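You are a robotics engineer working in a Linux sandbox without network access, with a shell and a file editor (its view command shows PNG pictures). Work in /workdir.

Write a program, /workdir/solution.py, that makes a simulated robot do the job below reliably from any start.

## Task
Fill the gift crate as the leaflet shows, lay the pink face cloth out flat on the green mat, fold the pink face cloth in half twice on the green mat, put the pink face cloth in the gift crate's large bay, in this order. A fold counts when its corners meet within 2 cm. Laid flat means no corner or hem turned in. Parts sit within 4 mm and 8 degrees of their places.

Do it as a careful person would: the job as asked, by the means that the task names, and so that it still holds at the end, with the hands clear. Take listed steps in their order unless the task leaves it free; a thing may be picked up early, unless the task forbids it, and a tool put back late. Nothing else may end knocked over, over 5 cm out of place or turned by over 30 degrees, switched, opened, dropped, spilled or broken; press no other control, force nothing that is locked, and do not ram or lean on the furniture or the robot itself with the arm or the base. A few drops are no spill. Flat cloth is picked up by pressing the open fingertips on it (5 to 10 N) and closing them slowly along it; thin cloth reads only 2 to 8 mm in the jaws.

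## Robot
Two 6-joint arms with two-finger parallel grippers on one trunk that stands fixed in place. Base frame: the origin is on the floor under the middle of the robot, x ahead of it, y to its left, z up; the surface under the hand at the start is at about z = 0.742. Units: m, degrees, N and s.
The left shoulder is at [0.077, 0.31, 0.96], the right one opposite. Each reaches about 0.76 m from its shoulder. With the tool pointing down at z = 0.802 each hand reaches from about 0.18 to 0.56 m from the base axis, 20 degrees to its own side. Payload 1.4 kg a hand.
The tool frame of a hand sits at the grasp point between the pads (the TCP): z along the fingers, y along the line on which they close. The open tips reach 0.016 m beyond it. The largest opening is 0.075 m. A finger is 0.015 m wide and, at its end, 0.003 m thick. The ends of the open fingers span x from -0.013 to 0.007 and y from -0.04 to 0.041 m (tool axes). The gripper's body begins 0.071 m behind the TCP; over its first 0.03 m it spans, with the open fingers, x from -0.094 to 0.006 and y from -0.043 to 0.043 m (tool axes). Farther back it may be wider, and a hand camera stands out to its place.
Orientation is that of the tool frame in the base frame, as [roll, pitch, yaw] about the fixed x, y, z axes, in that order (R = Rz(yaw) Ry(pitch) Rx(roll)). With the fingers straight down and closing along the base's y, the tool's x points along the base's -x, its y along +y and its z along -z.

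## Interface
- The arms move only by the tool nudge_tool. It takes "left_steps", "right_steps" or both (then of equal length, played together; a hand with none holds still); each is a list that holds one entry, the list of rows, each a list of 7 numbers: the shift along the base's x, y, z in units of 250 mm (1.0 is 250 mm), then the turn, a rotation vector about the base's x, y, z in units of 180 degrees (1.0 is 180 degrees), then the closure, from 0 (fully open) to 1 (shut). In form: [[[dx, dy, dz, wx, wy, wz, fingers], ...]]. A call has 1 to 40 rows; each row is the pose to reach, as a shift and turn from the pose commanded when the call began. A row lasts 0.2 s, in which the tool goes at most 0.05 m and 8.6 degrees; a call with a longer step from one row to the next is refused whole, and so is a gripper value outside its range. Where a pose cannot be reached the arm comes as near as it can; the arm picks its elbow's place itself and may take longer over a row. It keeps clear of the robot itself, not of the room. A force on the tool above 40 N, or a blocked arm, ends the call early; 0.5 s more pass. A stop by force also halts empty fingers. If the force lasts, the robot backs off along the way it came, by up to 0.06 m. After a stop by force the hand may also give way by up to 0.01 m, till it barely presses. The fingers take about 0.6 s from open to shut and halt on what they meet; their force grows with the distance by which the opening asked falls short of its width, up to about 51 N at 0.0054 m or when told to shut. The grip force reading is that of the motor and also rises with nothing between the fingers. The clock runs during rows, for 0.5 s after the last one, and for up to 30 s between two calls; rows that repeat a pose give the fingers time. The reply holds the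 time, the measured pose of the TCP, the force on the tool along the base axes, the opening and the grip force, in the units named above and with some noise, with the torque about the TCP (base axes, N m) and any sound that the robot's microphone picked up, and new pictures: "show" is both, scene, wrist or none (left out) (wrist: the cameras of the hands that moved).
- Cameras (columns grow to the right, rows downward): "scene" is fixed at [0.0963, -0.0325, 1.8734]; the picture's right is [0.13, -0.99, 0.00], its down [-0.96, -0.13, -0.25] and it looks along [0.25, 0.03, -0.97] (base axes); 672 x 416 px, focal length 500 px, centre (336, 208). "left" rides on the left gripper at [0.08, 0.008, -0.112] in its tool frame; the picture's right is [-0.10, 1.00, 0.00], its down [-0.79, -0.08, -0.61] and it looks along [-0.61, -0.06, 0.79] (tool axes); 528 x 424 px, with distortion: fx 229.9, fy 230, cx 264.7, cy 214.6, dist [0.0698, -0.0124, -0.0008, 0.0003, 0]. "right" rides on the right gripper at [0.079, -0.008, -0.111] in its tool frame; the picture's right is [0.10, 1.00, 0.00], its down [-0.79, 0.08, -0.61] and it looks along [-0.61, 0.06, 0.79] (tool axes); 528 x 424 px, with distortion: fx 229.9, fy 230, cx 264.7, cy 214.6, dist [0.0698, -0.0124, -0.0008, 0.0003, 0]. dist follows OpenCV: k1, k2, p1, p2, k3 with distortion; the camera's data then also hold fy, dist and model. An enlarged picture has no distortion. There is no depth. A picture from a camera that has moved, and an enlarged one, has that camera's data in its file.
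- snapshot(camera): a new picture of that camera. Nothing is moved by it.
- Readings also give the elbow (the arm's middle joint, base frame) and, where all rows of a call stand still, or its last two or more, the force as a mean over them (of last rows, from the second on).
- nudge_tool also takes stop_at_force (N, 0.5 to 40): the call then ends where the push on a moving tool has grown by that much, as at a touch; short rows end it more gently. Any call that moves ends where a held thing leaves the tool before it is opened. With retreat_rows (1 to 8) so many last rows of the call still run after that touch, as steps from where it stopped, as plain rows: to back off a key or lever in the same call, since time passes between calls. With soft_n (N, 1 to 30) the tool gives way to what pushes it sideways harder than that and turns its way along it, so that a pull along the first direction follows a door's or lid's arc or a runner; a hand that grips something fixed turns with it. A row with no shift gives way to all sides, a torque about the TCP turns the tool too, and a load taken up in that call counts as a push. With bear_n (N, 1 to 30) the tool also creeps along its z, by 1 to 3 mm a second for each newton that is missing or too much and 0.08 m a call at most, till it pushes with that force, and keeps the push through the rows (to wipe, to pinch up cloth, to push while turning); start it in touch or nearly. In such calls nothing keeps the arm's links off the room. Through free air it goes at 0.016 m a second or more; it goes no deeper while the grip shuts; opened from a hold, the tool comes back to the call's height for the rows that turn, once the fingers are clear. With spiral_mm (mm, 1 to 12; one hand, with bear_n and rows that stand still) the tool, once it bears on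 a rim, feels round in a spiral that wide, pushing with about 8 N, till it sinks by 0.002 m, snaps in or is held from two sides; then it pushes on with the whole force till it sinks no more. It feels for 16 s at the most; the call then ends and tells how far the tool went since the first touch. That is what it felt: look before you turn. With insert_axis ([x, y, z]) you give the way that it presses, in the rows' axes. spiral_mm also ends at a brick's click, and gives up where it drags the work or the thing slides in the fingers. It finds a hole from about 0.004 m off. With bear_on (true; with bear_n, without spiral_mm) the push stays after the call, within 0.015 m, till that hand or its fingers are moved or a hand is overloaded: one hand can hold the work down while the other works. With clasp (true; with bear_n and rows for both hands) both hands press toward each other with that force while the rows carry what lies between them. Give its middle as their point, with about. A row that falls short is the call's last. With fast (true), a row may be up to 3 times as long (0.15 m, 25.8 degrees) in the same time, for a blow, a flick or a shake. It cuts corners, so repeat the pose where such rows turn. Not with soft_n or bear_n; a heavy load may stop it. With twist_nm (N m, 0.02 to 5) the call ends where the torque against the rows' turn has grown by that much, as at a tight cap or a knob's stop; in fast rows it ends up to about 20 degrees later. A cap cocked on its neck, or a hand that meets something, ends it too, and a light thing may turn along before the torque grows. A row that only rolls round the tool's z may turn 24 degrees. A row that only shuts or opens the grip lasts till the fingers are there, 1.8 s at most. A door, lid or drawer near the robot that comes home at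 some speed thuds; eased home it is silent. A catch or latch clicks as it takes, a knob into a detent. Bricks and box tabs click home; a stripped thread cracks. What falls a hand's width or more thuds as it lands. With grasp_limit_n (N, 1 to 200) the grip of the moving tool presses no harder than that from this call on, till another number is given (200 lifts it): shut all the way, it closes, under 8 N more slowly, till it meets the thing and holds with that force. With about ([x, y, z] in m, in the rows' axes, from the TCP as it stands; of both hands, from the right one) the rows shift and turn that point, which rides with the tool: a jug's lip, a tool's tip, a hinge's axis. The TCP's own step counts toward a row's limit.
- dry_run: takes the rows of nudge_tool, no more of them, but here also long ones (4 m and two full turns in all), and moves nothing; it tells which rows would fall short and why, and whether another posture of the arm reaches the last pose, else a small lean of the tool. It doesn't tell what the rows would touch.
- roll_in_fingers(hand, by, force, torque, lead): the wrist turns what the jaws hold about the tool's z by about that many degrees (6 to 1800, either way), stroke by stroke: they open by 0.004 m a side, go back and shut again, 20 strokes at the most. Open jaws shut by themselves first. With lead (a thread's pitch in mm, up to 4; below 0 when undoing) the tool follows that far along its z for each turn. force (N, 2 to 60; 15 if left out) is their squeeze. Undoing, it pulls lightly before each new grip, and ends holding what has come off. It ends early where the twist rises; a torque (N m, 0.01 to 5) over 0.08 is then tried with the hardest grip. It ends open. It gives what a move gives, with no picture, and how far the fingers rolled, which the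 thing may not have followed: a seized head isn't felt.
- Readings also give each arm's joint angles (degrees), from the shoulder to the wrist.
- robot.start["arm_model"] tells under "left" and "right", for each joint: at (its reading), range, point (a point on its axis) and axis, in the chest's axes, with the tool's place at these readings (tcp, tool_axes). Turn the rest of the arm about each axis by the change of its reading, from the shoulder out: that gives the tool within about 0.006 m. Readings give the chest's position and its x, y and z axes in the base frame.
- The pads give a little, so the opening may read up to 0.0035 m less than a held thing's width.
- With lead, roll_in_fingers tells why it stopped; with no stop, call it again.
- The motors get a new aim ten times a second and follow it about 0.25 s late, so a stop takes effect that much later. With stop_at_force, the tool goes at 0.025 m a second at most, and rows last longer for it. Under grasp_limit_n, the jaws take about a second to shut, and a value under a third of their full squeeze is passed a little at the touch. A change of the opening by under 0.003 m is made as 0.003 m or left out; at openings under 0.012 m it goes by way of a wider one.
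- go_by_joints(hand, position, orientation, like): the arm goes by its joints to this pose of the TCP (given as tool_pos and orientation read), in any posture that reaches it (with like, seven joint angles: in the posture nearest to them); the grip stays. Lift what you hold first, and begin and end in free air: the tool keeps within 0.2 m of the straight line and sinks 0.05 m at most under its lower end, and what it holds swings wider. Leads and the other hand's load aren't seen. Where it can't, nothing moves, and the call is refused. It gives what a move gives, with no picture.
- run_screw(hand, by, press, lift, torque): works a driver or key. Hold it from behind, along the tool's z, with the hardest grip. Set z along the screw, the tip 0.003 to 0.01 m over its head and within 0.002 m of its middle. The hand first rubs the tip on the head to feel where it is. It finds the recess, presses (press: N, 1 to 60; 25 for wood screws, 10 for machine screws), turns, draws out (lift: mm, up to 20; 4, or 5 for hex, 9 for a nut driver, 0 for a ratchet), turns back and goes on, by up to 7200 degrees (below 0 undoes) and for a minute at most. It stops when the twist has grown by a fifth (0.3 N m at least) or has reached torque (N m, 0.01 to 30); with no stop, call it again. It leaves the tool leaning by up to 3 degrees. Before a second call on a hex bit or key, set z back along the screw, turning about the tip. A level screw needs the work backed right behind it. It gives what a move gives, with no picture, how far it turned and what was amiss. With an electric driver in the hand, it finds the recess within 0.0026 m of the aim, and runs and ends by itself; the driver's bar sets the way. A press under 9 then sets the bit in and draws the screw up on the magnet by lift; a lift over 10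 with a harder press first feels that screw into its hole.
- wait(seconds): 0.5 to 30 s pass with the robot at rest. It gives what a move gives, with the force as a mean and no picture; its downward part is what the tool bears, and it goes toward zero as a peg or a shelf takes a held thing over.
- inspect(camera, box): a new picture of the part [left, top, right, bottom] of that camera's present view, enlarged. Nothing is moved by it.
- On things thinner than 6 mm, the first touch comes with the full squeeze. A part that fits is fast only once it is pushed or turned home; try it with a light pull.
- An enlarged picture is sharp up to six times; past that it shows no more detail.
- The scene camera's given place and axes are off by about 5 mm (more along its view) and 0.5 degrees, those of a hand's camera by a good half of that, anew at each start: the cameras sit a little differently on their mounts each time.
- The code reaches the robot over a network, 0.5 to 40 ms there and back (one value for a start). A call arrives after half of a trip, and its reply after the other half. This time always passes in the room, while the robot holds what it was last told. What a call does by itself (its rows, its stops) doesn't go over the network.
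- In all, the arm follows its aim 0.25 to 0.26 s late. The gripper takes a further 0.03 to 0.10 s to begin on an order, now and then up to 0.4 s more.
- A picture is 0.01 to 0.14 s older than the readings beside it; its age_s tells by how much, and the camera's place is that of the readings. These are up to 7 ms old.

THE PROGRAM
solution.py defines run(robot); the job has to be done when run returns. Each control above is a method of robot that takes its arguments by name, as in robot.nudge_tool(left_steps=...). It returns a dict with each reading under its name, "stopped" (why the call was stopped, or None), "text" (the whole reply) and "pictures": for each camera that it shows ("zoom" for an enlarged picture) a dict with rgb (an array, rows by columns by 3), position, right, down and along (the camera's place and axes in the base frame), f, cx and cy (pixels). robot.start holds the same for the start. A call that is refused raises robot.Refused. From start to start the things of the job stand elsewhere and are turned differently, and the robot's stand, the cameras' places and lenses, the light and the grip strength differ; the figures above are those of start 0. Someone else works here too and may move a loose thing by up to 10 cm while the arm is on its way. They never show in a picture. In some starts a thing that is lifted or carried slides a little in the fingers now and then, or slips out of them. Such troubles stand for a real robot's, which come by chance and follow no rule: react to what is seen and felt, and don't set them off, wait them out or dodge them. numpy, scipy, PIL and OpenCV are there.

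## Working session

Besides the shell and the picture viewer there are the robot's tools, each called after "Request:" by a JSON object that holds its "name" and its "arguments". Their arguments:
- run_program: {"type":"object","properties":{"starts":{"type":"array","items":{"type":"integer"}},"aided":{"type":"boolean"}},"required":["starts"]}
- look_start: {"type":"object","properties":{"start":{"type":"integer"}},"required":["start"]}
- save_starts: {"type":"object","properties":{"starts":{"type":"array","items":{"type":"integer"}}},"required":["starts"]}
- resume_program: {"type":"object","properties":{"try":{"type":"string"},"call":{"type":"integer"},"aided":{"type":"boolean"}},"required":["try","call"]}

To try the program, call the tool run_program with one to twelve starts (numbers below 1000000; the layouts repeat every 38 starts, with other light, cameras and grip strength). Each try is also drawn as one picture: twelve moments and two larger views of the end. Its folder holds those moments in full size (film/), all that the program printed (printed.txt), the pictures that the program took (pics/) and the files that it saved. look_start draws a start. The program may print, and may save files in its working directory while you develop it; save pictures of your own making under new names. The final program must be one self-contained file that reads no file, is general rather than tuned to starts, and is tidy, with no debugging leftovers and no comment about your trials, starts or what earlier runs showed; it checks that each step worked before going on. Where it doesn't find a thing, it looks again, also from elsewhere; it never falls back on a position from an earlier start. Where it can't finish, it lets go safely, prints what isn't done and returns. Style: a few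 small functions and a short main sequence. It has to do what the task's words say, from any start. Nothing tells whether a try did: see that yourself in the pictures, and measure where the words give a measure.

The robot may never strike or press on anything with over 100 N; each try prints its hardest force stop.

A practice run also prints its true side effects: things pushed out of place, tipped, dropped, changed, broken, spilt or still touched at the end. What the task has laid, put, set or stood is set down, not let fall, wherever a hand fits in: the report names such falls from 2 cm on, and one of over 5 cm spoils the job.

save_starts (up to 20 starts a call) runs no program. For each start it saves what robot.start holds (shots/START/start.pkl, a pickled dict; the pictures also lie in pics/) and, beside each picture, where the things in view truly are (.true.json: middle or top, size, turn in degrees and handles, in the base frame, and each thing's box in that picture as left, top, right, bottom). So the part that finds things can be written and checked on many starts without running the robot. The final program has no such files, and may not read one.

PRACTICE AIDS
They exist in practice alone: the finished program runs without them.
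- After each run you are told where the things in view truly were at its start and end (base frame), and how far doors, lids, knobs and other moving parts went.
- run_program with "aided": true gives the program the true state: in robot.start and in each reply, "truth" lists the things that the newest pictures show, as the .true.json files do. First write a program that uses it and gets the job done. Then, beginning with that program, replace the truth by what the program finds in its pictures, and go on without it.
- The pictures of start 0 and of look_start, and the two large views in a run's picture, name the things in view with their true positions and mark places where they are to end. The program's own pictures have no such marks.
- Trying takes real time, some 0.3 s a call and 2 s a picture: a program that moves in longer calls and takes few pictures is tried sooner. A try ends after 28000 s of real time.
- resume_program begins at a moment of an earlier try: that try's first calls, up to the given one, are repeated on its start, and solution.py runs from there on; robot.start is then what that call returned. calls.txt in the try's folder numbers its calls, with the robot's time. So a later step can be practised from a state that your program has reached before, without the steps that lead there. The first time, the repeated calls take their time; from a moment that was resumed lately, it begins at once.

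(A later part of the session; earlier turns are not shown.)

```bash
cd /workdir && cat src/g_parts.py
```

```text
# ---------------------------------------------------------------- planning how to move a part

PAD = np.array([-0.002, 0.0, 0.008])  # the middle of the finger pads, in tool axes
ROOMY = 0.018
LEANS = (-40, -33, -22, -10, 0, 10, 20, 30, 38, 45, 50, 54, 58)


@dataclass
class Grasp:
    """A tool's pose in a part's frame, and the opening with which it comes and goes."""
    offset: np.ndarray
    turn: np.ndarray
    opening: float

    def on(self, position, axes):
        return position + axes @ self.offset, axes @ self.turn


@dataclass
class Setting:
    """How a held part is set down: on what place, with the jaws along what yaw, and tipped how far about them."""
    place: np.ndarray
    yaw: float
    tip: float = 0.0
    toll: float = 0.0

    def pose(self, part, grasp):
        axes = spin(self.yaw) @ tipped(self.tip) @ spin(-bearing(grasp.turn[:, 1]))
        return self.place - at(axes[:, 2] * part.size[2] / 2, (np.concatenate(part.shape) @ axes[2]).min()), axes


@dataclass
class Plan:
    """How a hand takes a part, where it sets it down, and how much room (m) that leaves."""
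    score: float
    arm: Arm
    goal: Goal = None
    setting: Setting = None


def grasps(part, leans):
    """Ways to take a part, cheapest first: the cost, and the hand as its fingers begin to close."""
    found, bottom, square = [], part.heights.min(), bearing(part.axes[:, 2 if part.is_lying else 1])
    for lean, spare in itertools.product(leans, (0.024, 0.013)):
        opening, ways = min(part.size[0] + spare, OPEN), [(0, 180), [0], [0], [0]]
        if part.is_round and not part.is_lying:
            ways = [np.arange(0, 360, 15 if lean < 45 else 7.5), [0], [0], [0] if lean < 45 else [0, -0.006]]
        elif part.is_round:
            ways[1:3] = (0, -15, 15, -30, 30)[:5 if spare > 0.02 else 3], (0, -15, 15)
        elif not part.is_lying and len(leans) > 1 and opening == OPEN:
            ways[1:] = (0, -12, 12, -22, 22), (0, -12, 12), (0, -0.02, 0.02)
        for yaw, askew, roll, along in itertools.product(*ways):
            ahead = at(heading(square + yaw), 0)
            turn = spin(askew) @ rot(np.radians(roll) * ahead) @ fingers_down(square + yaw, lean)
            tool = part.along(part.grip) + along * ahead - turn @ PAD
            tool[2] = max(tool[2], bottom + 0.004 - (np.concatenate(both_fingers(FINGER_EDGE, opening)) @ turn[2]).min())
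            cost = (1e-4 * abs(lean) + 2e-4 * abs(askew) + 5e-4 * abs(roll) + 0.2 * (0.024 - spare)
                    + (0.7 if part.is_round else 0.1) * abs(along) + 0.04 * abs(turn[:2, 1] @ part.axes[:2, 2]) * (not part.is_lying))
            found.append((cost, Goal(tool, turn, opening)))
    return sorted(found, key=lambda way: way[0])


def as_held(part, tool, turn, opening):
    """The grasp that comes of shutting the jaws at this pose: they turn the part square to them and centre it."""
    jaws, own, grip = turn[:, 1], part.axes[:, 2 if part.is_round else 0], part.along(part.grip)
    along = (own @ jaws) * jaws
    axes = towards(own, own - along if part.is_round else along) @ part.axes
    foot = grip + ((tool - grip) @ jaws) * jaws - part.grip * axes[:, 2]
    return Grasp((tool - foot) @ axes, axes.T @ turn, opening)


def ease(bench, arm, part, tool, turn, opening):
    """The room (m) that a hand has at a part in this pose, less tolls for nearing the joints' limits and for failures."""
    if arm.slack(tool, turn) < -8:
        return -1.0
    read = bench.rig.reading(arm, tool, turn)
    slack = min(arm.slack(*read), arm.slack(read[0] + 0.04 * UP, read[1]))
    points, radii = hand_points(tool, turn, opening)
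    room = min((bench.room(points + np.multiply.outer([0, 0.02, 0.045], UP)[:, None], part) - radii).min(),
               2 * ((points[:, 2] - radii).min() - TABLE_Z) + 0.006, 0.7 * off_stand(*read, opening) + 0.002, ROOMY)
    failures = sum(length(tool - old) < 0.02 and length(rotvec(turn @ old_turn.T)) < 0.3 for old, old_turn in arm.failures)
    return room - 0.0007 * max(9 - slack, 0) - 0.004 * max(-slack, 0) - 1e-5 * abs(arm.inverse(*read)[6]) - 0.012 * failures


def best_setting(bench, arm, part, grasp, settings):
    """The ease of the easiest of these settings for a held part, and that setting."""
    best = (-2.0, None)
    for setting in sorted(settings, key=lambda setting: setting.toll):
        if ROOMY - setting.toll <= best[0]:
            break
        score = ease(bench, arm, part, *grasp.on(*setting.pose(part, grasp)), grasp.opening) - setting.toll
        best = max(best, (score, setting), key=lambda pair: pair[0])
    return best


def best_plan(bench, arm, part, leans, settings):
    """The easiest way for a hand to take a part with one of these leans, and bring it to one of these settings."""
    best, known = Plan(-1.0, arm), {}
    for cost, goal in grasps(part, leans):
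        if ROOMY - cost <= best.score:
            break
        taking = ease(bench, arm, part, goal.position, goal.turn, goal.opening)
        if taking - cost > max(best.score, -0.05):
            held = as_held(part, goal.position, goal.turn, goal.opening)
            key = tuple(np.rint(np.r_[held.turn[2] / 0.06, held.offset @ held.turn / 0.004, held.opening / 0.001]))
            if key not in known:
                known[key] = best_setting(bench, arm, part, held, settings)
            setting_down, setting = known[key]
            score = min(taking, setting_down) - cost + 0.2 * (max(taking, setting_down) - ROOMY)
            if score > best.score:
                best = Plan(score, arm, goal, setting)
    return best


def relay_places(bench, part):
    """Level, free places that both hands reach, the roomiest first."""
    rig = bench.rig
    points = grid(np.array([0.4, 0.0]), 0.3, 0.015).reshape(-1, 2)
    beyond = rig.off_mat(points)
    points = at(points, np.where(beyond < 0, MAT_Z, TABLE_Z))
    right, left = (length(points[:, :2] - arm.base[:2]) for arm in (rig.right, rig.left))
    score = (np.minimum(bench.room(points + 0.004 * UP, part), max(part.size[:2]) / 2 + 0.03)
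             - 0.15 * np.maximum(left - 0.45, 0) - np.maximum(right - 0.45, 0) - 0.5 * np.maximum(0.25 - points[:, 0], 0)
             - (abs(beyond) < max(part.size[:2]) / 2 + 0.004) - (bench.crate.beyond(points) < 0.05) - 0.001 * (left + right))
    places = []
    for i in np.argsort(-score)[:150]:
        if score[i] > score.max() - 0.02 and all(length(points[i] - place) > 0.04 for place in places):
            places.append(points[i])
    return places[:4]


def relay_settings(bench, part, on_side):
    """Ways to set a part down on the table, upright or else on its side, with tolls for what makes the next grasp hard."""
    def hardship(arms, place, yaws, lean, opening):
        return ROOMY - max(ease(bench, arm, part, place, fingers_down(yaw, lean), opening) for arm in arms for yaw in yaws)

    rig, settings = bench.rig, []
    for (rank, place), yaw in itertools.product(enumerate(relay_places(bench, part)), np.arange(0, 360, 15)):
        toll = 0 if part.is_round else hardship([rig.right], place + 0.025 * UP, (yaw + 90, yaw - 90), 0, OPEN)
        settings.append(Setting(place, yaw, 0, 0.001 * rank + toll))
        if on_side:
            toll = 0.012 + hardship(rig.arms, place + (part.size[1] / 2 + 0.009) * UP, [yaw + 90], 42, part.size[0] + 0.013)
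            settings += [Setting(place, yaw, 90, toll), Setting(place, yaw + 180, -90, toll)]
    return settings


def relay_plan(bench, part, relayed=False):
    """How a hand brings a part to a better place on the table. One that lies there already is stood up."""
    best, settings = Plan(-1.0, None), relay_settings(bench, part, part.axes[2, 2] < (-0.7 if relayed else 0.7))
    for arm in sorted(bench.rig.arms, key=lambda arm: arm.distance(part.middle)):
        if best.score < 0.008:
            best = max(best, best_plan(bench, arm, part, LEANS, settings), key=lambda plan: plan.score)
    return best


def crate_plan(bench, part):
    """How the right hand puts a part in its place."""
    if part.axes[2, 2] < 0.99:
        return Plan(-1.0, None)
    yaws = bearing(bench.crate.axes[:, 0]) + np.arange(0, 360, 15 if part.is_round else 180)
    return best_plan(bench, bench.rig.right, part, [0], [Setting(bench.crate.place(part.place), yaw) for yaw in yaws])


# ---------------------------------------------------------------- filling the crate

class Lost(Exception):
    """A part has left the fingers, or is not where it was."""


def lower(rig, arm, depth, force=5):
    """Go straight down till the hand meets something."""
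    end = arm.position - depth * UP
    for limit in (force, 2 * force):
        start = arm.position[2]
        stopped = rig.shift(arm, end - arm.position, stop_at_force=limit)
        if not stopped or arm.position[2] - end[2] < 0.004 or start - arm.position[2] < 0.001:
            break


def holds(arm, part):
    return arm.opening == 0 and abs(arm.gap - part.size[0] + 0.002) < 0.006


def let_go(rig, arm, part, opening):
    rig.fingers(arm, opening, rows=3)
    rig.shift(arm, max(part.heights.max() + 0.04 - rig.pose(arm)[0][2], 0.04) * UP)


def take(bench, part, plan):
    """Pick a part up. Returns how it sits in the hand, or None if it was missed."""
    rig, arm, goal, before = bench.rig, plan.arm, plan.goal, replace(part)
    rise = (part.heights.max() + 0.048 - goal.position[2]) * UP
    rig.park(rig.other(arm))
    rig.travel(arm, goal.position + rise, goal.turn, goal.opening)
    view = rig.look(arm.name)
    there = bench.refit(view, part)
    note(rig, f'hover {there} {mm(part.middle - before.middle)}', view, part)
    if not there or length(part.middle - before.middle) > 0.015:
        raise Lost
    turned = rot(UP * rotvec(part.axes @ before.axes.T) * (part.is_lying or not part.is_round))
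    tool, turn = part.middle + turned @ (goal.position - before.middle), turned @ goal.turn
    rig.settle({arm: Goal(tool + rise - 0.025 * UP, turn)}, 0.002)
    rig.go(arm, tool, turn, stop_at_force=8)
    if rig.pose(arm)[0][2] - tool[2] > 0.004:
        lower(rig, arm, rig.pose(arm)[0][2] - tool[2], 8)
    off = rig.pose(arm)[0] - tool
    if off[2] < 0.007 and length(off[:2]) < 0.008:
        rig.fingers(arm, 0, rows=4)
    note(rig, f'down {mm(off)} gap {arm.gap:.4f}')
    if holds(arm, part):
        return as_held(part, *rig.pose(arm), goal.opening)
    arm.failures.append((tool, turn))
    let_go(rig, arm, part, goal.opening)
    return None


def in_hand(rig, arm, part, grasp):
    """Take a held part's pose from the hand's."""
    tool, turn = rig.pose(arm)
    part.axes = turn @ grasp.turn.T
    part.position = tool - part.axes @ grasp.offset


def look_at_held(bench, arm, part, grasp, enlarged=False):
    """A view of a held part, which gets the pose that this grasp gives it."""
    in_hand(bench.rig, arm, part, grasp)
    frame = block(np.add(part.size[:2], 0.03), 0, part.size[2]) @ part.axes.T + part.position
    view = bench.rig.look(arm.name, frame if enlarged else None)
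    if not holds(arm, part):
        raise Lost
    in_hand(bench.rig, arm, part, grasp)
    return view


def measured_hold(bench, arm, part, grasp):
    """The grasp as an enlarged picture shows it."""
    view = bench.apart_from(look_at_held(bench, arm, part, grasp, enlarged=True), part)
    found, fit = fit_part(view, part, LOOSE * ([1, 1, 1, 0.05, 0.05, 0.05] if part.is_round else 1))
    for spread in (LOOSE, 3 * LOOSE):
        slid, better = fit_part(view, part, spread) if fit.score < 0.85 else (found, fit)
        if better.score > fit.score + 0.12:
            found, fit = slid, better
    if is_shown(view, found, fit):
        part.position, part.axes = found.position, found.axes
    tool, turn = bench.rig.pose(arm)
    new = Grasp(part.axes.T @ (tool - part.position), part.axes.T @ turn, grasp.opening)
    part.fit = fit
    note(bench.rig, f'held {mm(new.offset - grasp.offset)} {np.degrees(rotvec(new.turn @ grasp.turn.T)).round(1)}', view, part)
    return new


def carry(bench, arm, part, grasp, position, axes):
    """Take a held part over everything on the table to this pose."""
    in_hand(bench.rig, arm, part, grasp)
    hang = max(lowest(*grasp.on(one.position, one.axes)) - one.heights.min()
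               for one in (part, replace(part, position=position, axes=axes)))
    bench.rig.travel(arm, *grasp.on(position, axes), floor=SAFE_Z + max(hang, 0), speed=0.18)


def stand(bench, arm, part, grasp, setting=None):
    """Set a held part down on the table: so, or where the hand does not get there, in another way."""
    rig = bench.rig
    for _ in range(3):
        setting = setting or best_setting(bench, arm, part, grasp, relay_settings(bench, part, True))[1]
        position, axes = setting.pose(part, grasp)
        carry(bench, arm, part, grasp, position + 0.03 * UP, axes)
        grasp = measured_hold(bench, arm, part, grasp)
        position, axes = setting.pose(part, grasp)
        tool, turn = grasp.on(position + 0.01 * UP, axes)
        rig.settle({arm: Goal(tool, turn)}, 0.002)
        if length(rig.pose(arm)[0] - tool) < 0.007:
            break
        arm.failures.append(grasp.on(position, axes))
        setting = None
    lower(rig, arm, rig.pose(arm)[0][2] - tool[2] + 0.015)
    in_hand(rig, arm, part, grasp)
    part.position, part.axes = at(part.position, position[2]), towards(part.axes[:, 2], axes[:, 2]) @ part.axes
    note(rig, f'stood {(rig.pose(arm)[0][2] - tool[2] + 0.01) * 1000:.1f}', None, part)
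    let_go(rig, arm, part, grasp.opening)


def free_hand(bench, arm, part):
    """Open a hand, after setting down by touch what it may still hold."""
    rig = bench.rig
    if arm.opening == 0 and arm.gap > 0.008:
        place = relay_places(bench, part)[0]
        turn = spin(arm.outward(place) - arm.outward(arm.position)) @ rig.pose(arm)[1]
        rig.travel(arm, place + 0.13 * UP, turn, floor=SAFE_Z + 0.05)
        lower(rig, arm, 0.13 - TIP)
        part.position = place
        rig.fingers(arm, OPEN, rows=3)
    rig.shift(arm, 0.05 * UP)


def aim(bench, arm, part, grasp):
    """Look at a held part over its place. Returns its way there, or None if it has slid in the fingers."""
    view = look_at_held(bench, arm, part, grasp)
    if not bench.find_crate(view):
        return None
    way = bench.crate.place(part.place) - part.position
    note(bench.rig, f' aim {mm(way)} crate {bench.fit.met.sum()} {bench.fit.share:.2f} z {bench.crate.position[2]:.4f} f {arm.force.round(0)}', None, None)
    return None if bench.has_left(view, part, FIXED) else way


def lower_in(bench, arm, part, grasp, yaw):
    """Lower a held part into its place, correcting by sight on the way down. Returns whether it is home."""
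    rig, depth = bench.rig, max(INSERT_Z - part.place[2], 0)
    for height in (0.02, 0.006, 0.003, 0.003, 0.003, 0.003):
        axes = bench.crate.axes @ spin(yaw) if height > 0.003 else part.axes
        tool, turn = grasp.on(bench.crate.place(part.place) + (depth + height) * UP, axes)
        rig.move({arm: [Goal(tool + max(height, 0.005) * UP, turn), Goal(tool)]}, 0.1,
                 **({"stop_at_force": 12} if height < 0.02 else {}))
        way = aim(bench, arm, part, grasp)
        if way is None:
            return False
        if -way[2] < depth + 0.007 and length(way[:2]) < (0.0007 if depth else 0.0015):
            break
    for _ in range(3):
        before = way[2]
        rig.shift(arm, way * [0.5, 0.5, 1] - 0.001 * UP, stop_at_force=10)
        way = aim(bench, arm, part, grasp)
        if way is None or way[2] > -0.001 or way[2] < before + 0.001:
            break
    return way is not None and way[2] > -0.0055 and length(way[:2]) < 0.003


def insert(bench, arm, part, grasp, setting):
    """Put a held part in its place in the crate, or if it does not go in, back on the table."""
    yaw = setting.yaw - bearing(grasp.turn[:, 1]) - bearing(bench.crate.axes[:, 0])
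    yaw = yaw if part.is_round else 180 * round(yaw / 180)
    for _ in range(4):
        carry(bench, arm, part, grasp, bench.crate.place(part.place + [0.09, 0, 0.05]), bench.crate.axes @ spin(yaw))
        found = bench.find_crate(look_at_held(bench, arm, part, grasp))
        grasp = measured_hold(bench, arm, part, grasp)
        if found and lower_in(bench, arm, part, grasp, yaw):
            let_go(bench.rig, arm, part, min(grasp.opening, part.size[0] + 0.01))
            if not is_seated(bench, arm, part):
                raise Lost
            bench.seated.append(part)
            return
    stand(bench, arm, part, grasp)


def is_seated(bench, arm, part):
    """Whether the hand's camera shows a part in its place."""
    view = bench.rig.look(arm.name)
    bench.refit_crate(view)
    part.position, part.axes = bench.crate.place(part.place), bench.crate.axes
    return not bench.has_left(view, part, (0.001, 0.001, 0.0007, 0.5, 0.5, 1))


def make_room_at_crate(bench):
    """Where the crate stands too close to the robot for the hand to fit in between, ease it a little farther off."""
    rig, arm, moved = bench.rig, bench.rig.right, 0.0
    for _ in range(3):
        turn = bench.crate.axes @ fingers_down(-90)
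        lack = 0.006 - off_stand(*rig.reading(arm, bench.crate.place(at(POCKET, 0.78)), turn), 0.068)
        if lack < 0.002 or moved > 0.033:
            return
        before, ahead = bench.crate.position, bench.crate.axes[:, 0]
        start = bench.crate.place(np.array([0.112, 0, 0.757 + TIP]))
        rig.park(rig.left)
        rig.travel(arm, start + 0.03 * UP, bench.crate.axes @ fingers_down(0), 0.05)
        if not bench.refit_crate(rig.look(arm.name), 0.01):
            return
        push = min(lack + 0.004, 0.038 - moved)
        start = bench.crate.place(np.array([0.112, 0, 0.757 + TIP]))
        rig.go(arm, start, stop_at_force=10)
        rig.go(arm, start + (0.016 + push) * ahead, stop_at_force=15)
        rig.move({arm: [Goal(start + push * ahead), Goal(start + push * ahead + 0.06 * UP - 0.05 * ahead)]}, 0.1)
        bench.crate.position = before + push * ahead
        ok = bench.refit_crate(rig.look(arm.name), 0.01)
        moved += (bench.crate.position - before) @ ahead
        note(rig, f'crate lack {lack:.4f} moved {moved:.4f} {ok}', None, None)


def next_move(bench, part, relayed):
    """The part to move, its plan, and what to do with it: into its place, to a better place, or out of this one's way."""
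    direct = crate_plan(bench, part)
    if direct.score > (-0.01 if relayed else 0.004):
        return part, direct, insert
    plan = relay_plan(bench, part, relayed)
    for other in bench.others(part) if max(plan.score, direct.score) < 0 else []:
        if other not in bench.seated and length(other.position - part.position) < 0.16:
            place, other.position = other.position, None
            gain = relay_plan(bench, part, relayed).score - plan.score
            other.position = place
            if gain > 0.004 and (aside := relay_plan(bench, other)).score > plan.score:
                return other, aside, stand
    return (part, direct, insert) if direct.score > plan.score else (part, plan, stand)


def move_part(bench, part, plan, set_down):
    """Carry out a plan. Returns whether it held; a part that is lost on the way is looked for."""
    note_plan(bench, part, plan)
    if plan.goal is None:
        raise Trouble(f"the {part.name} is out of reach")
    try:
        grasp = take(bench, part, plan)
        if grasp:
            set_down(bench, plan.arm, part, grasp, plan.setting)
        return grasp is not None
    except Lost:
        note(bench.rig, 'LOST', None, part)
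        free_hand(bench, plan.arm, part)
        bench.search(part, part.position)
        return False


def fill_crate(bench):
    """Put each part that is not yet in its place there, in the leaflet's order."""
    for part in bench.parts:
        relayed = False
        for attempt in range(12):
            if part.position is None:
                bench.survey([other for other in bench.parts if other not in bench.seated], attempt % 3)
            elif part not in bench.seated:
                moved, *how = next_move(bench, part, relayed)
                relayed = move_part(bench, moved, *how) and moved is part
        if part not in bench.seated:
            raise Trouble(f"the {part.name} is not in its place")
```

```bash
cd /workdir && cat src/f_bench.py && cat dev/d1.py dev/c4.py
```

```text
# ---------------------------------------------------------------- what is known of the table

STANDING = np.array([0.007, 0.007, 0.0015, 0.7, 0.7, 5])  # doubts about a pose: m along and degrees about its axes
LOOSE, FIXED = np.array([0.003, 0.003, 0.003, 3, 3, 3]), np.array([0.0002, 0.0002, 0.0002, 0.1, 0.1, 0.1])


class Bench:
    """The crate, the parts, and the free room that the latest pictures show between other things."""

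    def __init__(self, rig):
        self.rig, self.parts, self.crate = rig, leaflet_parts(), None
        self.seated, self.maps = [], []

    def others(self, part):
        return [other for other in self.parts if other is not part and other.position is not None]

    def apart_from(self, view, part):
        """A view without the other parts that may hide this one."""
        far = np.inf if part is None or part.position is None else length(part.position - view.position) + 0.03
        return view.without([piece for other in self.others(part) for piece in other.pieces
                             if length(other.position - view.position) < far and not (
                                 other in self.seated and part is not None and part.place[2] > other.place[2])])

    def room_map(self, view):
        """A view in which each pixel tells how far it is from anything that is neither table, mat, hand nor part."""
        view = self.apart_from(view, None)
        ground = np.uint8(is_ground(view.tint(cv2.GaussianBlur(view.rgb, (0, 0), 1.0))) > 0.3)
        ground = cv2.morphologyEx(ground | view.hidden, cv2.MORPH_OPEN, disc(view.f / 60))
        return replace(view, rgb=cv2.distanceTransform(ground, cv2.DIST_L2, 3) - cv2.distanceTransform(1 - ground, cv2.DIST_L2, 3))

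    def room(self, points, part):
        """How far these points are at least from everything but this part, which may lie in a hollow of the cloth."""
        seen, z = np.full(points.shape[:-1], -np.inf), points[..., 2]
        for view in self.maps:
            pixels, depth = view.project(points), (points - view.position) @ view.axes[:, 2]
            seen = np.where(view.shows(pixels), np.maximum(seen, view.sample(view.rgb, pixels) * depth / view.f), seen)
        hollow = part.heights.min() + 0.4 * (length((points - part.middle)[..., :2]) - part.size[0] / 2 - 0.01)
        top = np.where(self.rig.off_mat(points) < 0, np.minimum(hollow, SAFE_Z - 0.03), SAFE_Z - 0.01)
        room = np.maximum(np.where(np.isinf(seen), 0.012, seen), np.minimum(z - top, self.rig.off_leaflets(points)))
        local = ((points - self.crate.position) @ self.crate.axes)[..., :2]
        in_crate = np.where(local[..., 0] < INSERT_EDGE, 3 * (z - INSERT_Z + 0.006),
                            np.maximum(z - RIM_Z, (BAY_SIZE / 2 - abs(local - BAY)).min(-1)))
        beside = self.crate.beyond(points) if self.crate.beyond(part.middle) > 0 else -1
        room = np.where(self.crate.beyond(points) < 0.02, np.maximum(in_crate, beside), room)
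        return np.min([room] + [other.distance(points) for other in self.others(part)], 0)

    def survey(self, wanted, attempt=0):
        """Look round for the crate and these parts, by each hand's camera and the fixed one."""
        rig, views = self.rig, []
        lane = at([rig.on_mat(x, y) for x in (-0.15, 0.05, 0.3) for y in (0.15, 0.36)] + [rig.on_mat(-0.1, 0)], MAT_Z)
        middle = at([rig.on_mat(x, y) for x in (-0.17, 0.15) for y in (0.15, -0.2, -0.42)], MAT_Z)
        for arm, points, count in ((rig.left, lane, 4), (rig.right, middle, 3)):
            rig.park(rig.other(arm))
            views += [rig.look(arm.name) for _ in tour(rig, arm, points, count, apart=35 + 10 * attempt)]
        views.append(rig.look("scene", np.r_[lane, middle]))
        for part in wanted:
            part.position = None
        for part in wanted:
            spot(part, [self.apart_from(view, part) for view in views], rig.on_mat(0.05, 0.05), 0.48)
        self.crate = spot_crate([self.apart_from(view, None) for view in views[-4:]], rig.on_mat(0, -0.2), 0.5) or self.crate
        for part in wanted:
            if part.position is None:
                self.identify(part, views, rig.mat, 0.7)
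        self.maps = [self.room_map(view) for view in views]

    def look_round(self, place, size):
        way = self.rig.nearer(place).outward(place)
        return look_along(self.rig, block((size, size), TABLE_Z, 0.82, place[:2]), [way - 50, way + 50])

    def identify(self, part, views, around, radius):
        """Find a part however it lies: by its colour in these views, then by its outline from near by."""
        for place in colour_spots(part, [self.apart_from(view, part) for view in views], around, radius):
            near = [self.apart_from(view, part) for view in self.look_round(place, 0.11)[1]]
            found = any(pose_near(part, near, point) for point in colour_spots(part, near, place, 0.06)[:1])
            note_found(self.rig, part, place, views, near)
            if found:
                return

    def search(self, part, around):
        """Look for a part that has fallen or been moved near this place."""
        part.position = None
        self.identify(part, self.look_round(around, 0.2)[0], around, 0.35)

    def refit(self, view, part, spread=STANDING):
        """Correct a part's pose by a view. Returns whether it is there."""
        view = self.apart_from(view, part)
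        found, fit = fit_part(view, part, spread)
        part.fit = fit
        if is_shown(view, found, fit):
            part.position, part.axes = found.position, found.axes
            return True
        return False

    def has_left(self, view, part, spread):
        """Whether a part's outline, its foot aside, lies clearly better elsewhere than within this doubt."""
        view, foot = self.apart_from(view, part), 0.011 * (part.place[2] < INSERT_Z)
        (here, near), (there, free) = (fit_part(view, part, doubt, foot) for doubt in (spread, LOOSE))
        part.fit = near
        note(self.rig, f'  left? {near.score:.2f} {free.score:.2f} {mm(there.position - here.position)} {np.degrees(rotvec(there.axes @ here.axes.T)).round(1)}', view, here)
        return near.share < 0.4 or (free.score > near.score + 0.15 and length(there.position - here.position) > 0.0012)

    def refit_crate(self, view, shift=0.004):
        """Correct the crate's pose by a view, and with it that of the parts in it. Returns whether it is there."""
        guess = Crate(self.crate.position, level(self.crate.axes))
        crate, fit = guess.fitted(self.apart_from(view, None), (shift, shift, 0.002, 0.7, 0.7, 300 * shift))
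        self.fit = fit
        if fit.met.sum() < 50 or fit.share < 0.6:
            return False
        self.crate = crate
        for part in self.seated:
            part.position, part.axes = crate.place(part.place), crate.axes
        return True

    def find_crate(self, view):
        """Find the crate in a view, where it was or near there. Returns whether it was found."""
        if self.refit_crate(view, 0.003) or self.refit_crate(view, 0.02):
            return True
        self.crate = spot_crate([view, self.rig.look("scene")], self.crate.position, 0.35) or self.crate
        return self.refit_crate(view, 0.01)
_carry=carry; DROPS={}
RNG=np.random.default_rng(int.from_bytes(os.urandom(4),'big'))
def carry(bench,arm,part,grasp,position,axes):
    rig=bench.rig
    if DROPS.get(part.name,0)<1 and RNG.random()<0.6:
        DROPS[part.name]=1; in_hand(rig,arm,part,grasp); start=part.position; f=RNG.uniform(0.1,0.9)
        p=at(start+f*(position-start),SAFE_Z); a=rot(rotvec(axes@part.axes.T)*f)@part.axes
        _carry(bench,arm,part,grasp,p,rot(np.r_[RNG.normal(size=2)*0.15,0])@a)
        way=unit(at(position-start,0))*0.02
        rig.play({arm:[(arm.position+way*k,arm.turn,0 if k<2 else OPEN) for k in range(1,6)]}); log('DROP',part.name,mi(p)); arm.opening=0
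        rig.fingers(arm,0,rows=1); return
    _carry(bench,arm,part,grasp,position,axes)
@guarded
def run(robot):
    rig=Rig(Spy(robot)); find_mat(rig); rig.look('scene'); bench=Bench(rig)
    _call=rig.call
    def call(c,**k):
        if rig.robot.clock>800: raise TimeoutError('clock')
        return _call(c,**k)
    rig.call=call
    try: bench.survey(bench.parts); make_room_at_crate(bench); fill_crate(bench)
    except Trouble as t: print('TROUBLE',t)
    del rig.call
    rig.park(rig.right); bench.maps=[]; save_state(rig,'filled',bench); print('seated',len(bench.seated),'clock',rig.robot.clock)
@guarded
def run(robot):
    rig,bench=cloth_only(robot); expected=rectangle((0.25,0.3),rig.mat); misses=0; stage=0; cycles=0; spreads=0
    for i in range(26):
        layers=(1,1,2,4,4)[stage]
        cloth=see_cloth(rig,layers,expected)
        if stage<2: stage=int(cloth.is_flat() and length(cloth.middle-folding_place(rig))<0.035)
        elif fold_error(rig,cloth,layers)>0.035: stage=-1
        if stage==0 and spreads>=3 and cloth.area<0.85*CLOTH**2: stage=-1
        save_state(rig,f'st{rig.robot.n}',bench,cloth); log('STAGE',stage)
        if stage==4:
            cycles+=1; stage=-1
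            if cycles==2: return
        while True:
            r=(spread,fold_toward_robot,fold_to_the_right,put_in_bay,shake_out)[stage](bench,cloth,misses)
            if r is not None or stage>=0 or misses>8: break
            misses+=1; cloth=see_cloth(rig,layers,cloth.frame(0))
        if r is None: misses+=1; expected=cloth.frame(0); stage=max(stage,0)
        else: misses=0; expected=r; spreads=spreads+1 if stage==0 else 0; stage+=1
```

```bash
cd /workdir && cat src/d_rig.py
```

```text
# ---------------------------------------------------------------- moving and looking

SAFE_Z = 0.835  # above everything that stands on the table within reach


@dataclass
class Goal:
    """A pose of a tool and an opening of its fingers; what is left out stays as it is."""
    position: np.ndarray = None
    turn: np.ndarray = None
    opening: float = None


def lowest(position, turn):
    """Height of the lowest point of a hand."""
    points, radii = hand_points(position, turn)
    return (points[:, 2] - radii).min()


def off_stand(position, turn, opening=OPEN):
    """How far a hand at this read pose keeps from the plate that the arms stand on."""
    points, radii = hand_points(position, turn, opening)
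    beyond = np.stack([points[:, 0] - 0.162, abs(points[:, 1]) - 0.45, points[:, 2] - 0.855], 1)
    return (length(np.maximum(beyond, 0)) + np.minimum(beyond.max(1), 0) - radii).min()


def in_steps(paths, shift_limit, turn_limit):
    """Paths of poses and openings, by hand, cut into steps that are no longer than this and keep time."""
    rows = {arm: path[:1] for arm, path in paths.items()}
    for stops in list(zip(*paths.values()))[1:]:
        legs = {arm: (rows[arm][-1], stop[0] - rows[arm][-1][0], rotvec(stop[1] @ rows[arm][-1][1].T), stop[2])
                for arm, stop in zip(paths, stops)}
        count = int(np.ceil(max(max(length(shift) / shift_limit, length(turn) / turn_limit, 1e-3)
                                for _, shift, turn, _ in legs.values())))
        for arm, ((position, axes, opening), shift, turn, wanted) in legs.items():
            rows[arm] += [(position + t * shift, rot(t * turn) @ axes, opening + t * (wanted - opening))
                          for t in np.arange(1, count + 1) / count]
    return rows


def mat_edge(inside, outside):
    return is_green(inside) * is_table(outside)


def finger_edge(inside, _outside):
    return ramp(length(inside[..., :2] - [-0.03, 0.1]), 0.25, 0.15) * ramp(inside[..., 2], -0.4, -0.7)


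class Rig:
    """The robot, moved and seen in true coordinates."""

    def __init__(self, robot):
        self.robot = robot
        self.left, self.right = self.arms = [Arm(name, robot.start) for name in ("left", "right")]
        self.frames = {name: [0, 0, *picture["rgb"].shape[1::-1]] for name, picture in robot.start["pictures"].items()}
        self.whites, self.wide = {}, {}
        self.calibration = Calibration()
        self.mat, self.mat_yaw = None, 0.0

    def other(self, arm):
        return self.right if arm is self.left else self.left

    def nearer(self, place):
        return min(self.arms, key=lambda arm: arm.distance(place))

    def call(self, control, **arguments):
        reply = getattr(self.robot, control)(**arguments)
        for arm in self.arms:
            arm.read(reply)
        return reply

    def corrected(self, arm, position, turn, joints):
        twist = self.calibration.twist(Stance.of(arm.name, position, arm, joints))
        true_turn = rot(twist[3:]) @ turn
        return position + twist[:3] + true_turn @ arm.finger_offset, true_turn

    def pose(self, arm):
        """The true position and axes of a tool."""
        return self.corrected(arm, arm.position, arm.turn, arm.joints)

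    def reading(self, arm, position, turn):
        """The pose that is read when the tool truly has this one."""
        read, read_turn = position, turn
        for _ in range(2):
            true, true_turn = self.corrected(arm, read, read_turn, arm.inverse(read, read_turn))
            read, read_turn = read + position - true, turn @ true_turn.T @ read_turn
        return read, read_turn

    def slack(self, arm, position, turn):
        return arm.slack(*self.reading(arm, position, turn))

    def play(self, rows, **options):
        """Send rows of read poses and openings, by hand. Returns why the motion stopped early, or None."""
        origins, count = {arm: (arm.position, arm.turn) for arm in rows}, max(map(len, rows.values()))
        for first in range(0, count, 40):
            steps = {}
            for arm, path in rows.items():
                (position, turn), part = origins[arm], (path + path[-1:] * (count - len(path)))[first:first + 40]
                steps[arm.name + "_steps"] = [[[*((p - position) / 0.25).tolist(), *(rotvec(t @ turn.T) / np.pi).tolist(),
                                                float(np.clip(1 - o / OPEN, 0, 1))] for p, t, o in part]]
                origins[arm], arm.opening = part[-1][:2], part[-1][2]
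            stopped = self.call("nudge_tool", **steps, **options)["stopped"]
            if stopped:
                return stopped
        return None

    def through(self, paths, speed=0.2, rest=0, **options):
        """Move in straight lines through read poses and openings, all hands in step, at up to speed (m/s)."""
        rows = in_steps({arm: [(arm.position, arm.turn, arm.opening), *path] for arm, path in paths.items()},
                        0.2 * speed, min(0.13, speed))
        rows = in_steps({arm: path[:1] + [(*arm.within_reach(p, t), o) for p, t, o in path[1:]]
                         for arm, path in rows.items()}, 0.048, 0.145)
        stopped = self.play({arm: path[1:] + path[-1:] * rest for arm, path in rows.items()}, **options)
        if not stopped and any(length(arm.position - path[-1][0]) > 0.025 for arm, path in rows.items()):
            return "the hand did not get there"
        return stopped

    def move(self, goals, speed=0.2, **options):
        """Move in straight lines through each hand's list of goals."""
        paths = {}
        for arm, wanted in goals.items():
            (position, turn), opening, paths[arm] = self.pose(arm), arm.opening, []
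            for goal in wanted:
                position = position if goal.position is None else np.asarray(goal.position, float)
                turn = turn if goal.turn is None else goal.turn
                opening = opening if goal.opening is None else goal.opening
                paths[arm].append((*self.reading(arm, position, turn), opening))
        return self.through(paths, speed, **options)

    def go(self, arm, position=None, turn=None, opening=None, speed=0.2, **options):
        return self.move({arm: [Goal(position, turn, opening)]}, speed, **options)

    def shift(self, arm, by, speed=0.1, **options):
        return self.through({arm: [(arm.position + by, arm.turn, arm.opening)]}, speed, **options)

    def settle(self, goals, within=0.0015, speed=0.1, **options):
        """Go to a pose with each hand, and again while friction leaves one short of it."""
        for _ in range(3):
            stopped = self.move({arm: [goal] for arm, goal in goals.items()}, speed, **options)
            if stopped or all(length(self.pose(arm)[0] - goal.position) < within for arm, goal in goals.items()):
                return stopped
        return None

    def fingers(self, arm, opening, rows=2, **options):
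        steps = [(arm.position, arm.turn, arm.opening + (opening - arm.opening) * (i + 1) / rows) for i in range(rows)]
        return self.play({arm: steps + steps[-1:]}, **options)

    def off_leaflets(self, points):
        """How far these points keep from where leaflets may lean behind the mat."""
        return 0.195 + 0.35 * (points[..., 2] - TABLE_Z) - (points[..., :2] - self.mat) @ heading(self.mat_yaw)

    def in_the_clear(self, arm, position, turn, floor):
        """A read pose raised above floor, and the same drawn back from the leaflets."""
        raised = position + UP * max(floor - lowest(position, turn), 0)
        for _ in range(15):
            raised = raised + UP * 0.01 * (off_stand(raised, turn) < 0.012)
        points, radii = hand_points(raised, turn)
        back = 0 if self.mat is None else max((radii - self.off_leaflets(points)).max(), 0)
        return raised, raised - back * at(heading(arm.outward(position)), 0)

    def travel(self, arm, position, turn, opening=None, floor=SAFE_Z, speed=0.22):
        """Go by the joints, with the hand above floor and clear of the leaflets between the two ends."""
        opening = arm.opening if opening is None else opening
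        end = self.reading(arm, np.asarray(position, float), turn)
        out, back = self.in_the_clear(arm, arm.position, arm.turn, floor), self.in_the_clear(arm, *end, floor)
        first, last = arm.inverse(out[1], arm.turn), arm.inverse(back[1], end[1])
        path = [(p, arm.turn, arm.opening) for p in out]
        for t in np.linspace(0, 1, int(abs(last - first).max() / 14) + 2)[1:-1]:
            p, axes, _ = arm.forward(first + t * (last - first))
            path.append((self.in_the_clear(arm, p, axes, floor)[1], axes, opening))
        path += [(p, end[1], opening) for p in (back[1], back[0], end[0])]
        before = [arm.position] + [p for p, _, _ in path]
        path = [stop for stop, p in zip(path[:-1], before) if length(stop[0] - p) > 0.003] + path[-1:]
        return self.through({arm: path}, speed)

    def park(self, arm):
        """Take a hand out of the other's way."""
        position, turn = arm.base + [0.17, arm.side * 0.24, 0.02], fingers_down(arm.side * 55)
        if length(arm.position - position) > 0.04:
            self.travel(arm, position, turn, OPEN, floor=0.9)

    def picture(self, camera, box):
        """A picture with the camera's pose as it is read."""
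        data = self.robot.inspect(camera=camera, box=[int(round(b)) for b in box])["pictures"]["zoom"]
        view = View(data["rgb"].astype(np.float32), np.array(data["position"]),
                    np.stack([data["right"], data["down"], data["along"]], 1), data["f"],
                    np.array([data["cx"], data["cy"]]), hidden=np.zeros(data["rgb"].shape[:2], np.uint8))
        if box == self.frames[camera]:
            self.whites[camera] = table_white(view.rgb, self.whites.get(camera))
            self.wide[camera] = view.f, view.centre
        view.white = self.whites[camera]
        return view

    def look(self, camera, at_points=None):
        """A view by a camera, the whole or enlarged on some points, with its pose refined on the mat's edges."""
        arm = next((arm for arm in self.arms if arm.name == camera), None)
        if arm is not None:
            self.call("wait", seconds=0.5)
        pivot = arm.position if arm else np.array([0.1, 0.0, 1.8])
        stance = Stance.of(camera, pivot, arm, arm.joints) if arm else Stance.of(camera, pivot)
        view = self.picture(camera, self.frames[camera] if at_points is None else self.box(camera, at_points))
        if arm is not None:
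            view = self.without_hand(arm, view)
        if self.mat is not None:
            edges, twist = polyline(at(self.mat_corners(), MAT_Z), 70), self.calibration.twist(stance)
            fit = fit_outline(view.shifted(twist, pivot), lambda x: pixel_pairs(view.shifted(twist + x, pivot), edges),
                              self.calibration.doubt(stance), mat_edge)
            if fit.met.sum() >= 15 and fit.share > 0.25:
                self.calibration.learn(stance, fit.x, fit.information)
        return view.shifted(self.calibration.twist(stance), pivot)

    def box(self, camera, points):
        """The part of a camera's picture in which these points lie."""
        arm = next((arm for arm in self.arms if arm.name == camera), None)
        if arm is None:
            position, axes = self.scene_pose
        else:
            position, turn = self.pose(arm)
            position = position + turn @ (arm.mount[0] - arm.finger_offset)
            axes = turn @ arm.mount[1]
        pixels = View(None, position, axes, *self.wide[camera]).project(points)
        size = np.array(self.frames[camera][2:])
        half = np.minimum((np.ptp(pixels, axis=0) / 2 + 6).clip(size / 12), size / 2)
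        middle = np.clip((pixels.max(0) + pixels.min(0)) / 2, half, size - half)
        return [*(middle - half), *(middle + half)]

    def without_hand(self, arm, view):
        """Mask the hand in its own camera's picture, and measure where the open fingers are."""
        if len(arm.finger_fits) < 5 and arm.gap > OPEN - 0.001:
            one, two = both_fingers(FINGER_EDGE, OPEN)
            edges = np.r_[polyline(one, 7, False), polyline(two[::-1], 7, False)]
            fit = fit_outline(view, lambda x: pixel_pairs(view, placed(edges, arm.position + arm.turn @ x, arm.turn)),
                              np.eye(3) * 0.003 ** 2, finger_edge)
            if fit.met.sum() > 0.6 * len(edges):
                arm.finger_fits.append((fit.x, fit.information))
        pieces = (*both_fingers(np.r_[FINGER_EDGE, FINGER_BASE], arm.gap), PALM)
        return view.without([arm.position + (piece + arm.finger_offset) @ arm.turn.T for piece in pieces])

    def mat_corners(self):
        return rectangle(MAT_SIZE, self.mat, self.mat_yaw)

    def off_mat(self, points):
        """How far these points lie outside the mat."""
        return (abs((points[..., :2] - self.mat) @ spin(self.mat_yaw)[:2, :2]) - MAT_SIZE / 2).max(-1)

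    def on_mat(self, x, y):
        """A place given from the mat's middle along its sides."""
        return self.mat + spin(self.mat_yaw)[:2, :2] @ [x, y]


def grid(centre, half, step):
    """Points of a level square grid: rows go along y and columns along x."""
    ticks = np.arange(-half, half + step / 2, step)
    return np.stack(np.meshgrid(ticks, ticks), -1) + centre[:2]


def from_above(view, points, z):
    """The tints that a view shows at points of a level plane, and whether it shows them."""
    pixels = view.project(at(points, z))
    return view.tint(view.sample(view.rgb, pixels)), view.shows(pixels)


def best_match(evidence, points, size, yaws, border=0.0, is_round=False):
    """Where a rectangle or a disc best covers the evidence on a grid, with none in its border: score, place, yaw."""
    step, found = points[0, 1, 0] - points[0, 0, 0], []
    around = grid(np.zeros(2), step * np.ceil((length(size) / 2 + border) / step), step)
    for yaw in yaws:
        beyond = length(around) - size[0] / 2 if is_round else (abs(around @ spin(yaw)[:2, :2]) - np.divide(size, 2)).max(-1)
        inside, outside = ramp(beyond, step / 2, -step / 2), (beyond > border / 3) & (beyond < border)
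        kernel = np.float32(inside / inside.sum() - outside / max(outside.sum(), 1))
        score = cv2.GaussianBlur(cv2.filter2D(np.float32(evidence), -1, kernel), (0, 0), 0.7)
        found.append((score.max() - 1e-5 * abs(yaw), np.unravel_index(score.argmax(), score.shape), yaw))
    score, cell, yaw = max(found)
    return score, points[cell], yaw


def find_mat(rig):
    """Find the green mat, by the fixed camera and the hands' cameras."""
    points = grid(np.array([0.45, 0.0]), 0.7, 0.005)
    for attempt in range(3):
        evidence = 0
        for camera, trust in (("scene", 1.0), ("left", 0.2), ("right", 0.2)):
            view = rig.look(camera)
            colours, seen = from_above(view, points, MAT_Z)
            evidence += trust * seen * (is_green(colours) - is_table(colours))
            if camera == "scene":
                rig.scene_pose = view.position, view.axes
        score, place, yaw = best_match(evidence, points, MAT_SIZE, np.arange(-30, 30.1, 1.5))
        if score > (0.45 if attempt == 0 else 0.2):
            rig.mat, rig.mat_yaw = place, yaw
            return
        for arm in rig.arms:
            rig.travel(arm, arm.base + [0.22, arm.side * (0.2 - 0.3 * attempt), 0.03],
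                       fingers_down(arm.side * 15 * (1 - 3 * attempt)))
    raise Trouble("the green mat was not found")


def clear_of_room(rig, position, turn):
    """Whether a hand keeps above the things on the table, and off the robot's stand and the leaflets."""
    points, radii = hand_points(position, turn)
    return (lowest(position, turn) > SAFE_Z and off_stand(position, turn) > 0.025 and points[:, 0].min() > 0.1
            and (rig.off_leaflets(points) > radii).all())


def viewpoints(rig, arm, points, distances=(0.26, 0.32, 0.38, 0.44, 0.5, 0.56), along=-UP):
    """Poses from which a hand's camera shows these points past its fingers, best first, each with its yaw."""
    middle, found = points.mean(0), []
    for yaw, lean, distance in itertools.product(arm.outward(middle) + np.arange(-105, 106, 15), (-12, 0, 12, 24, 36), distances):
        turn = fingers_down(yaw, lean)
        axes = turn @ arm.mount[1]
        sight = axes @ unit(np.array([0, -0.46, 1]))
        eye = middle - distance * sight
        position = eye - turn @ arm.mount[0]
        if arm.slack(position, turn) < 7 or not clear_of_room(rig, position, turn):
            continue
        local = (points - eye) @ axes
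        u, v = local[:, :2].T / local[:, 2]
        margin = np.minimum(np.minimum(1.05 - abs(u), v + 0.88), np.clip(0.8 * (abs(u) - 0.35), 0, 0.5) - 0.12 - v)
        over_stand = points[:, 0] + (eye[0] - points[:, 0]) * (0.89 - points[:, 2]) / (eye[2] - points[:, 2]) - 0.17
        missed = np.minimum(np.minimum(margin, 3 * over_stand), 0).mean()
        effort = abs(arm.inverse(position, turn) - arm.joints).max() / 400
        found.append((30 * missed - distance + sight @ along - effort, yaw, position, turn))
    return [pose[1:] for pose in sorted(found, key=lambda pose: -pose[0])]


def tour(rig, arm, points, count, apart=40, **options):
    """Take a hand's camera to places, some degrees apart, from which it sees these points."""
    used = []
    for yaw, position, turn in viewpoints(rig, arm, points, **options):
        if len(used) < count and all(abs(wrap(yaw - old)) >= apart for old in used):
            used.append(yaw)
            rig.travel(arm, position, turn)
            yield



def look_along(rig, region, ways):
    """Whole and enlarged views of a region by the nearer hand: from straight above, and aslant along these bearings."""
    arm, distances = rig.nearer(region.mean(0)), np.ptp(region[:, 0]) + np.array([0.11, 0.15, 0.19, 0.25])
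    rig.park(rig.other(arm))
    views = [(rig.look(arm.name), rig.look(arm.name, region)) for sight in [-UP] + [unit(at(heading(way), -1)) for way in ways]
             for _ in tour(rig, arm, region, 1, distances=distances, along=3 * sight)]
    return [whole for whole, _ in views], [enlarged for _, enlarged in views]
```

```bash
cd /workdir && for s in 1 25; do echo == $s; tmp/L $s 'DROP|LOST|FOUND|PLAN|down|stood|left the|TROUBLE|Error' 70 170; done
```

```text
== 1
 46    80 FOUND salt jar spot [504,414,745] at [521,421,773] tilt 0 to -65 | true [519,421,773] tilt 0
 46    80 PLAN soap dish 10.1 left yaw -16 lean -10 roll 0 gap 75 to [265,0,742] yaw -90 tip 0
 53    98 down [0.0, 0.1, 0.5] gap 0.0555
 60   108 stood 2.0 fit 0.9/0.83
 62   111 PLAN soap dish 14.4 right yaw 91 lean -0 roll 0 gap 75 to [260,-149,757] yaw 90 tip 0.0
 70   130 down [0.7, 0.0, 0.6] gap 0.0555
DROP soap dish [317,-91,835]
 75   136 LOST fit 1.0/0.99
106   173 FOUND soap dish spot [335,-131,815] at [338,-124,775] tilt 24 to -90 | true [339,-126,773] tilt 24
106   173 PLAN soap dish 13.0 right yaw 97 lean -0 roll 0 gap 75 to [265,0,742] yaw 30 tip 0
113   192 down [1.2, -1.8, 0.1] gap 0.0555
119   201 stood 2.1 fit 0.7/0.87
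121   204 PLAN soap dish 12.3 right yaw 29 lean -0 roll 0 gap 75 to [260,-149,757] yaw 90 tip 0.0
128   212 down [1.5, 1.2, 0.7] gap 0.0555
164   244 LOST fit 1.0/0.77
195   272 FOUND soap dish spot [262,-134,794] at [244,-161,813] tilt 94 to 180 | true [261,-151,773] tilt 6
195   272 PLAN soap dish 5.8 right yaw -0 lean -0 roll 0 gap 75 to [310,0,742] yaw 60 tip -90
202   295 down [0.9, 0.2, 1.1] gap 0.0000
204   299 PLAN soap dish 5.1 left yaw -1 lean -0 roll 0 gap 75 to [265,45,742] yaw -75 tip -90
211   318 down [-0.8, 0.1, -0.1] gap 0.0000
213   321 PLAN soap dish 3.6 left yaw 180 lean -0 roll 0 gap 75 to [265,45,742] yaw -105 tip 90
216   331 LOST fit 1.0/0.45
249   372 FOUND soap dish spot [265,-120,766] | true [261,-151,773] tilt 6
264   397 FOUND soap dish spot [601,-128,794] at [612,-119,771] tilt 57 to -8 | true [261,-151,773] tilt 6
264   397 PLAN soap dish -7.4 right yaw -8 lean 45 roll 0 gap 75 to [265,0,742] yaw 90 tip 90
267   410 LOST fit 1.0/0.65
298   439 FOUND soap dish spot [688,-467,787] at [719,-512,742] tilt 42 to -24 | true [261,-151,773] tilt 6
298   439 PLAN soap dish -1000.0 
== 25
 46    72 FOUND salt jar spot [612,270,745] | true [626,273,773] tilt 0
 46    72 PLAN soap dish 4.8 left yaw 35 lean -0 roll 12 gap 75 to [265,45,742] yaw 60 tip 0
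 54    91 down [-0.4, 0.0, 1.2] gap 0.0570
 61   100 stood 3.7 fit 0.9/0.97
 63   103 PLAN soap dish 15.1 right yaw 60 lean -0 roll 0 gap 69 to [280,-249,758] yaw 90 tip 0.0
 71   119 down [-0.1, 0.4, 0.9] gap 0.0556
 92   140 PLAN round soap 15.3 left yaw -29 lean -22 roll 0 gap 75 to [250,0,742] yaw 0 tip 0
 99   157 down [0.3, 0.2, -0.1] gap 0.0502
DROP round soap [352,170,835]
104   164 LOST fit 1.0/0.94
135   200 FOUND round soap spot [341,161,773] at [346,160,756] tilt 2 to -12 | true [346,160,754] tilt 0
135   200 PLAN round soap 8.0 right yaw 163 lean -0 roll 0 gap 75 to [280,-247,782] yaw 90 tip 0.0
145   226 down [-0.4, -0.2, 0.3] gap 0.0502
166   247 PLAN bath oil vial 17.0 left yaw 0 lean -0 roll 0 gap 48 to [250,0,742] yaw 45 tip 0
176   266 down [0.4, 0.3, -0.6] gap 0.0224
DROP bath oil vial [291,49,835]
181   274 LOST fit 1.0/0.87
    set_down(bench, plan.arm, part, grasp, plan.setting)
ZeroDivisionError: float division by zero
```

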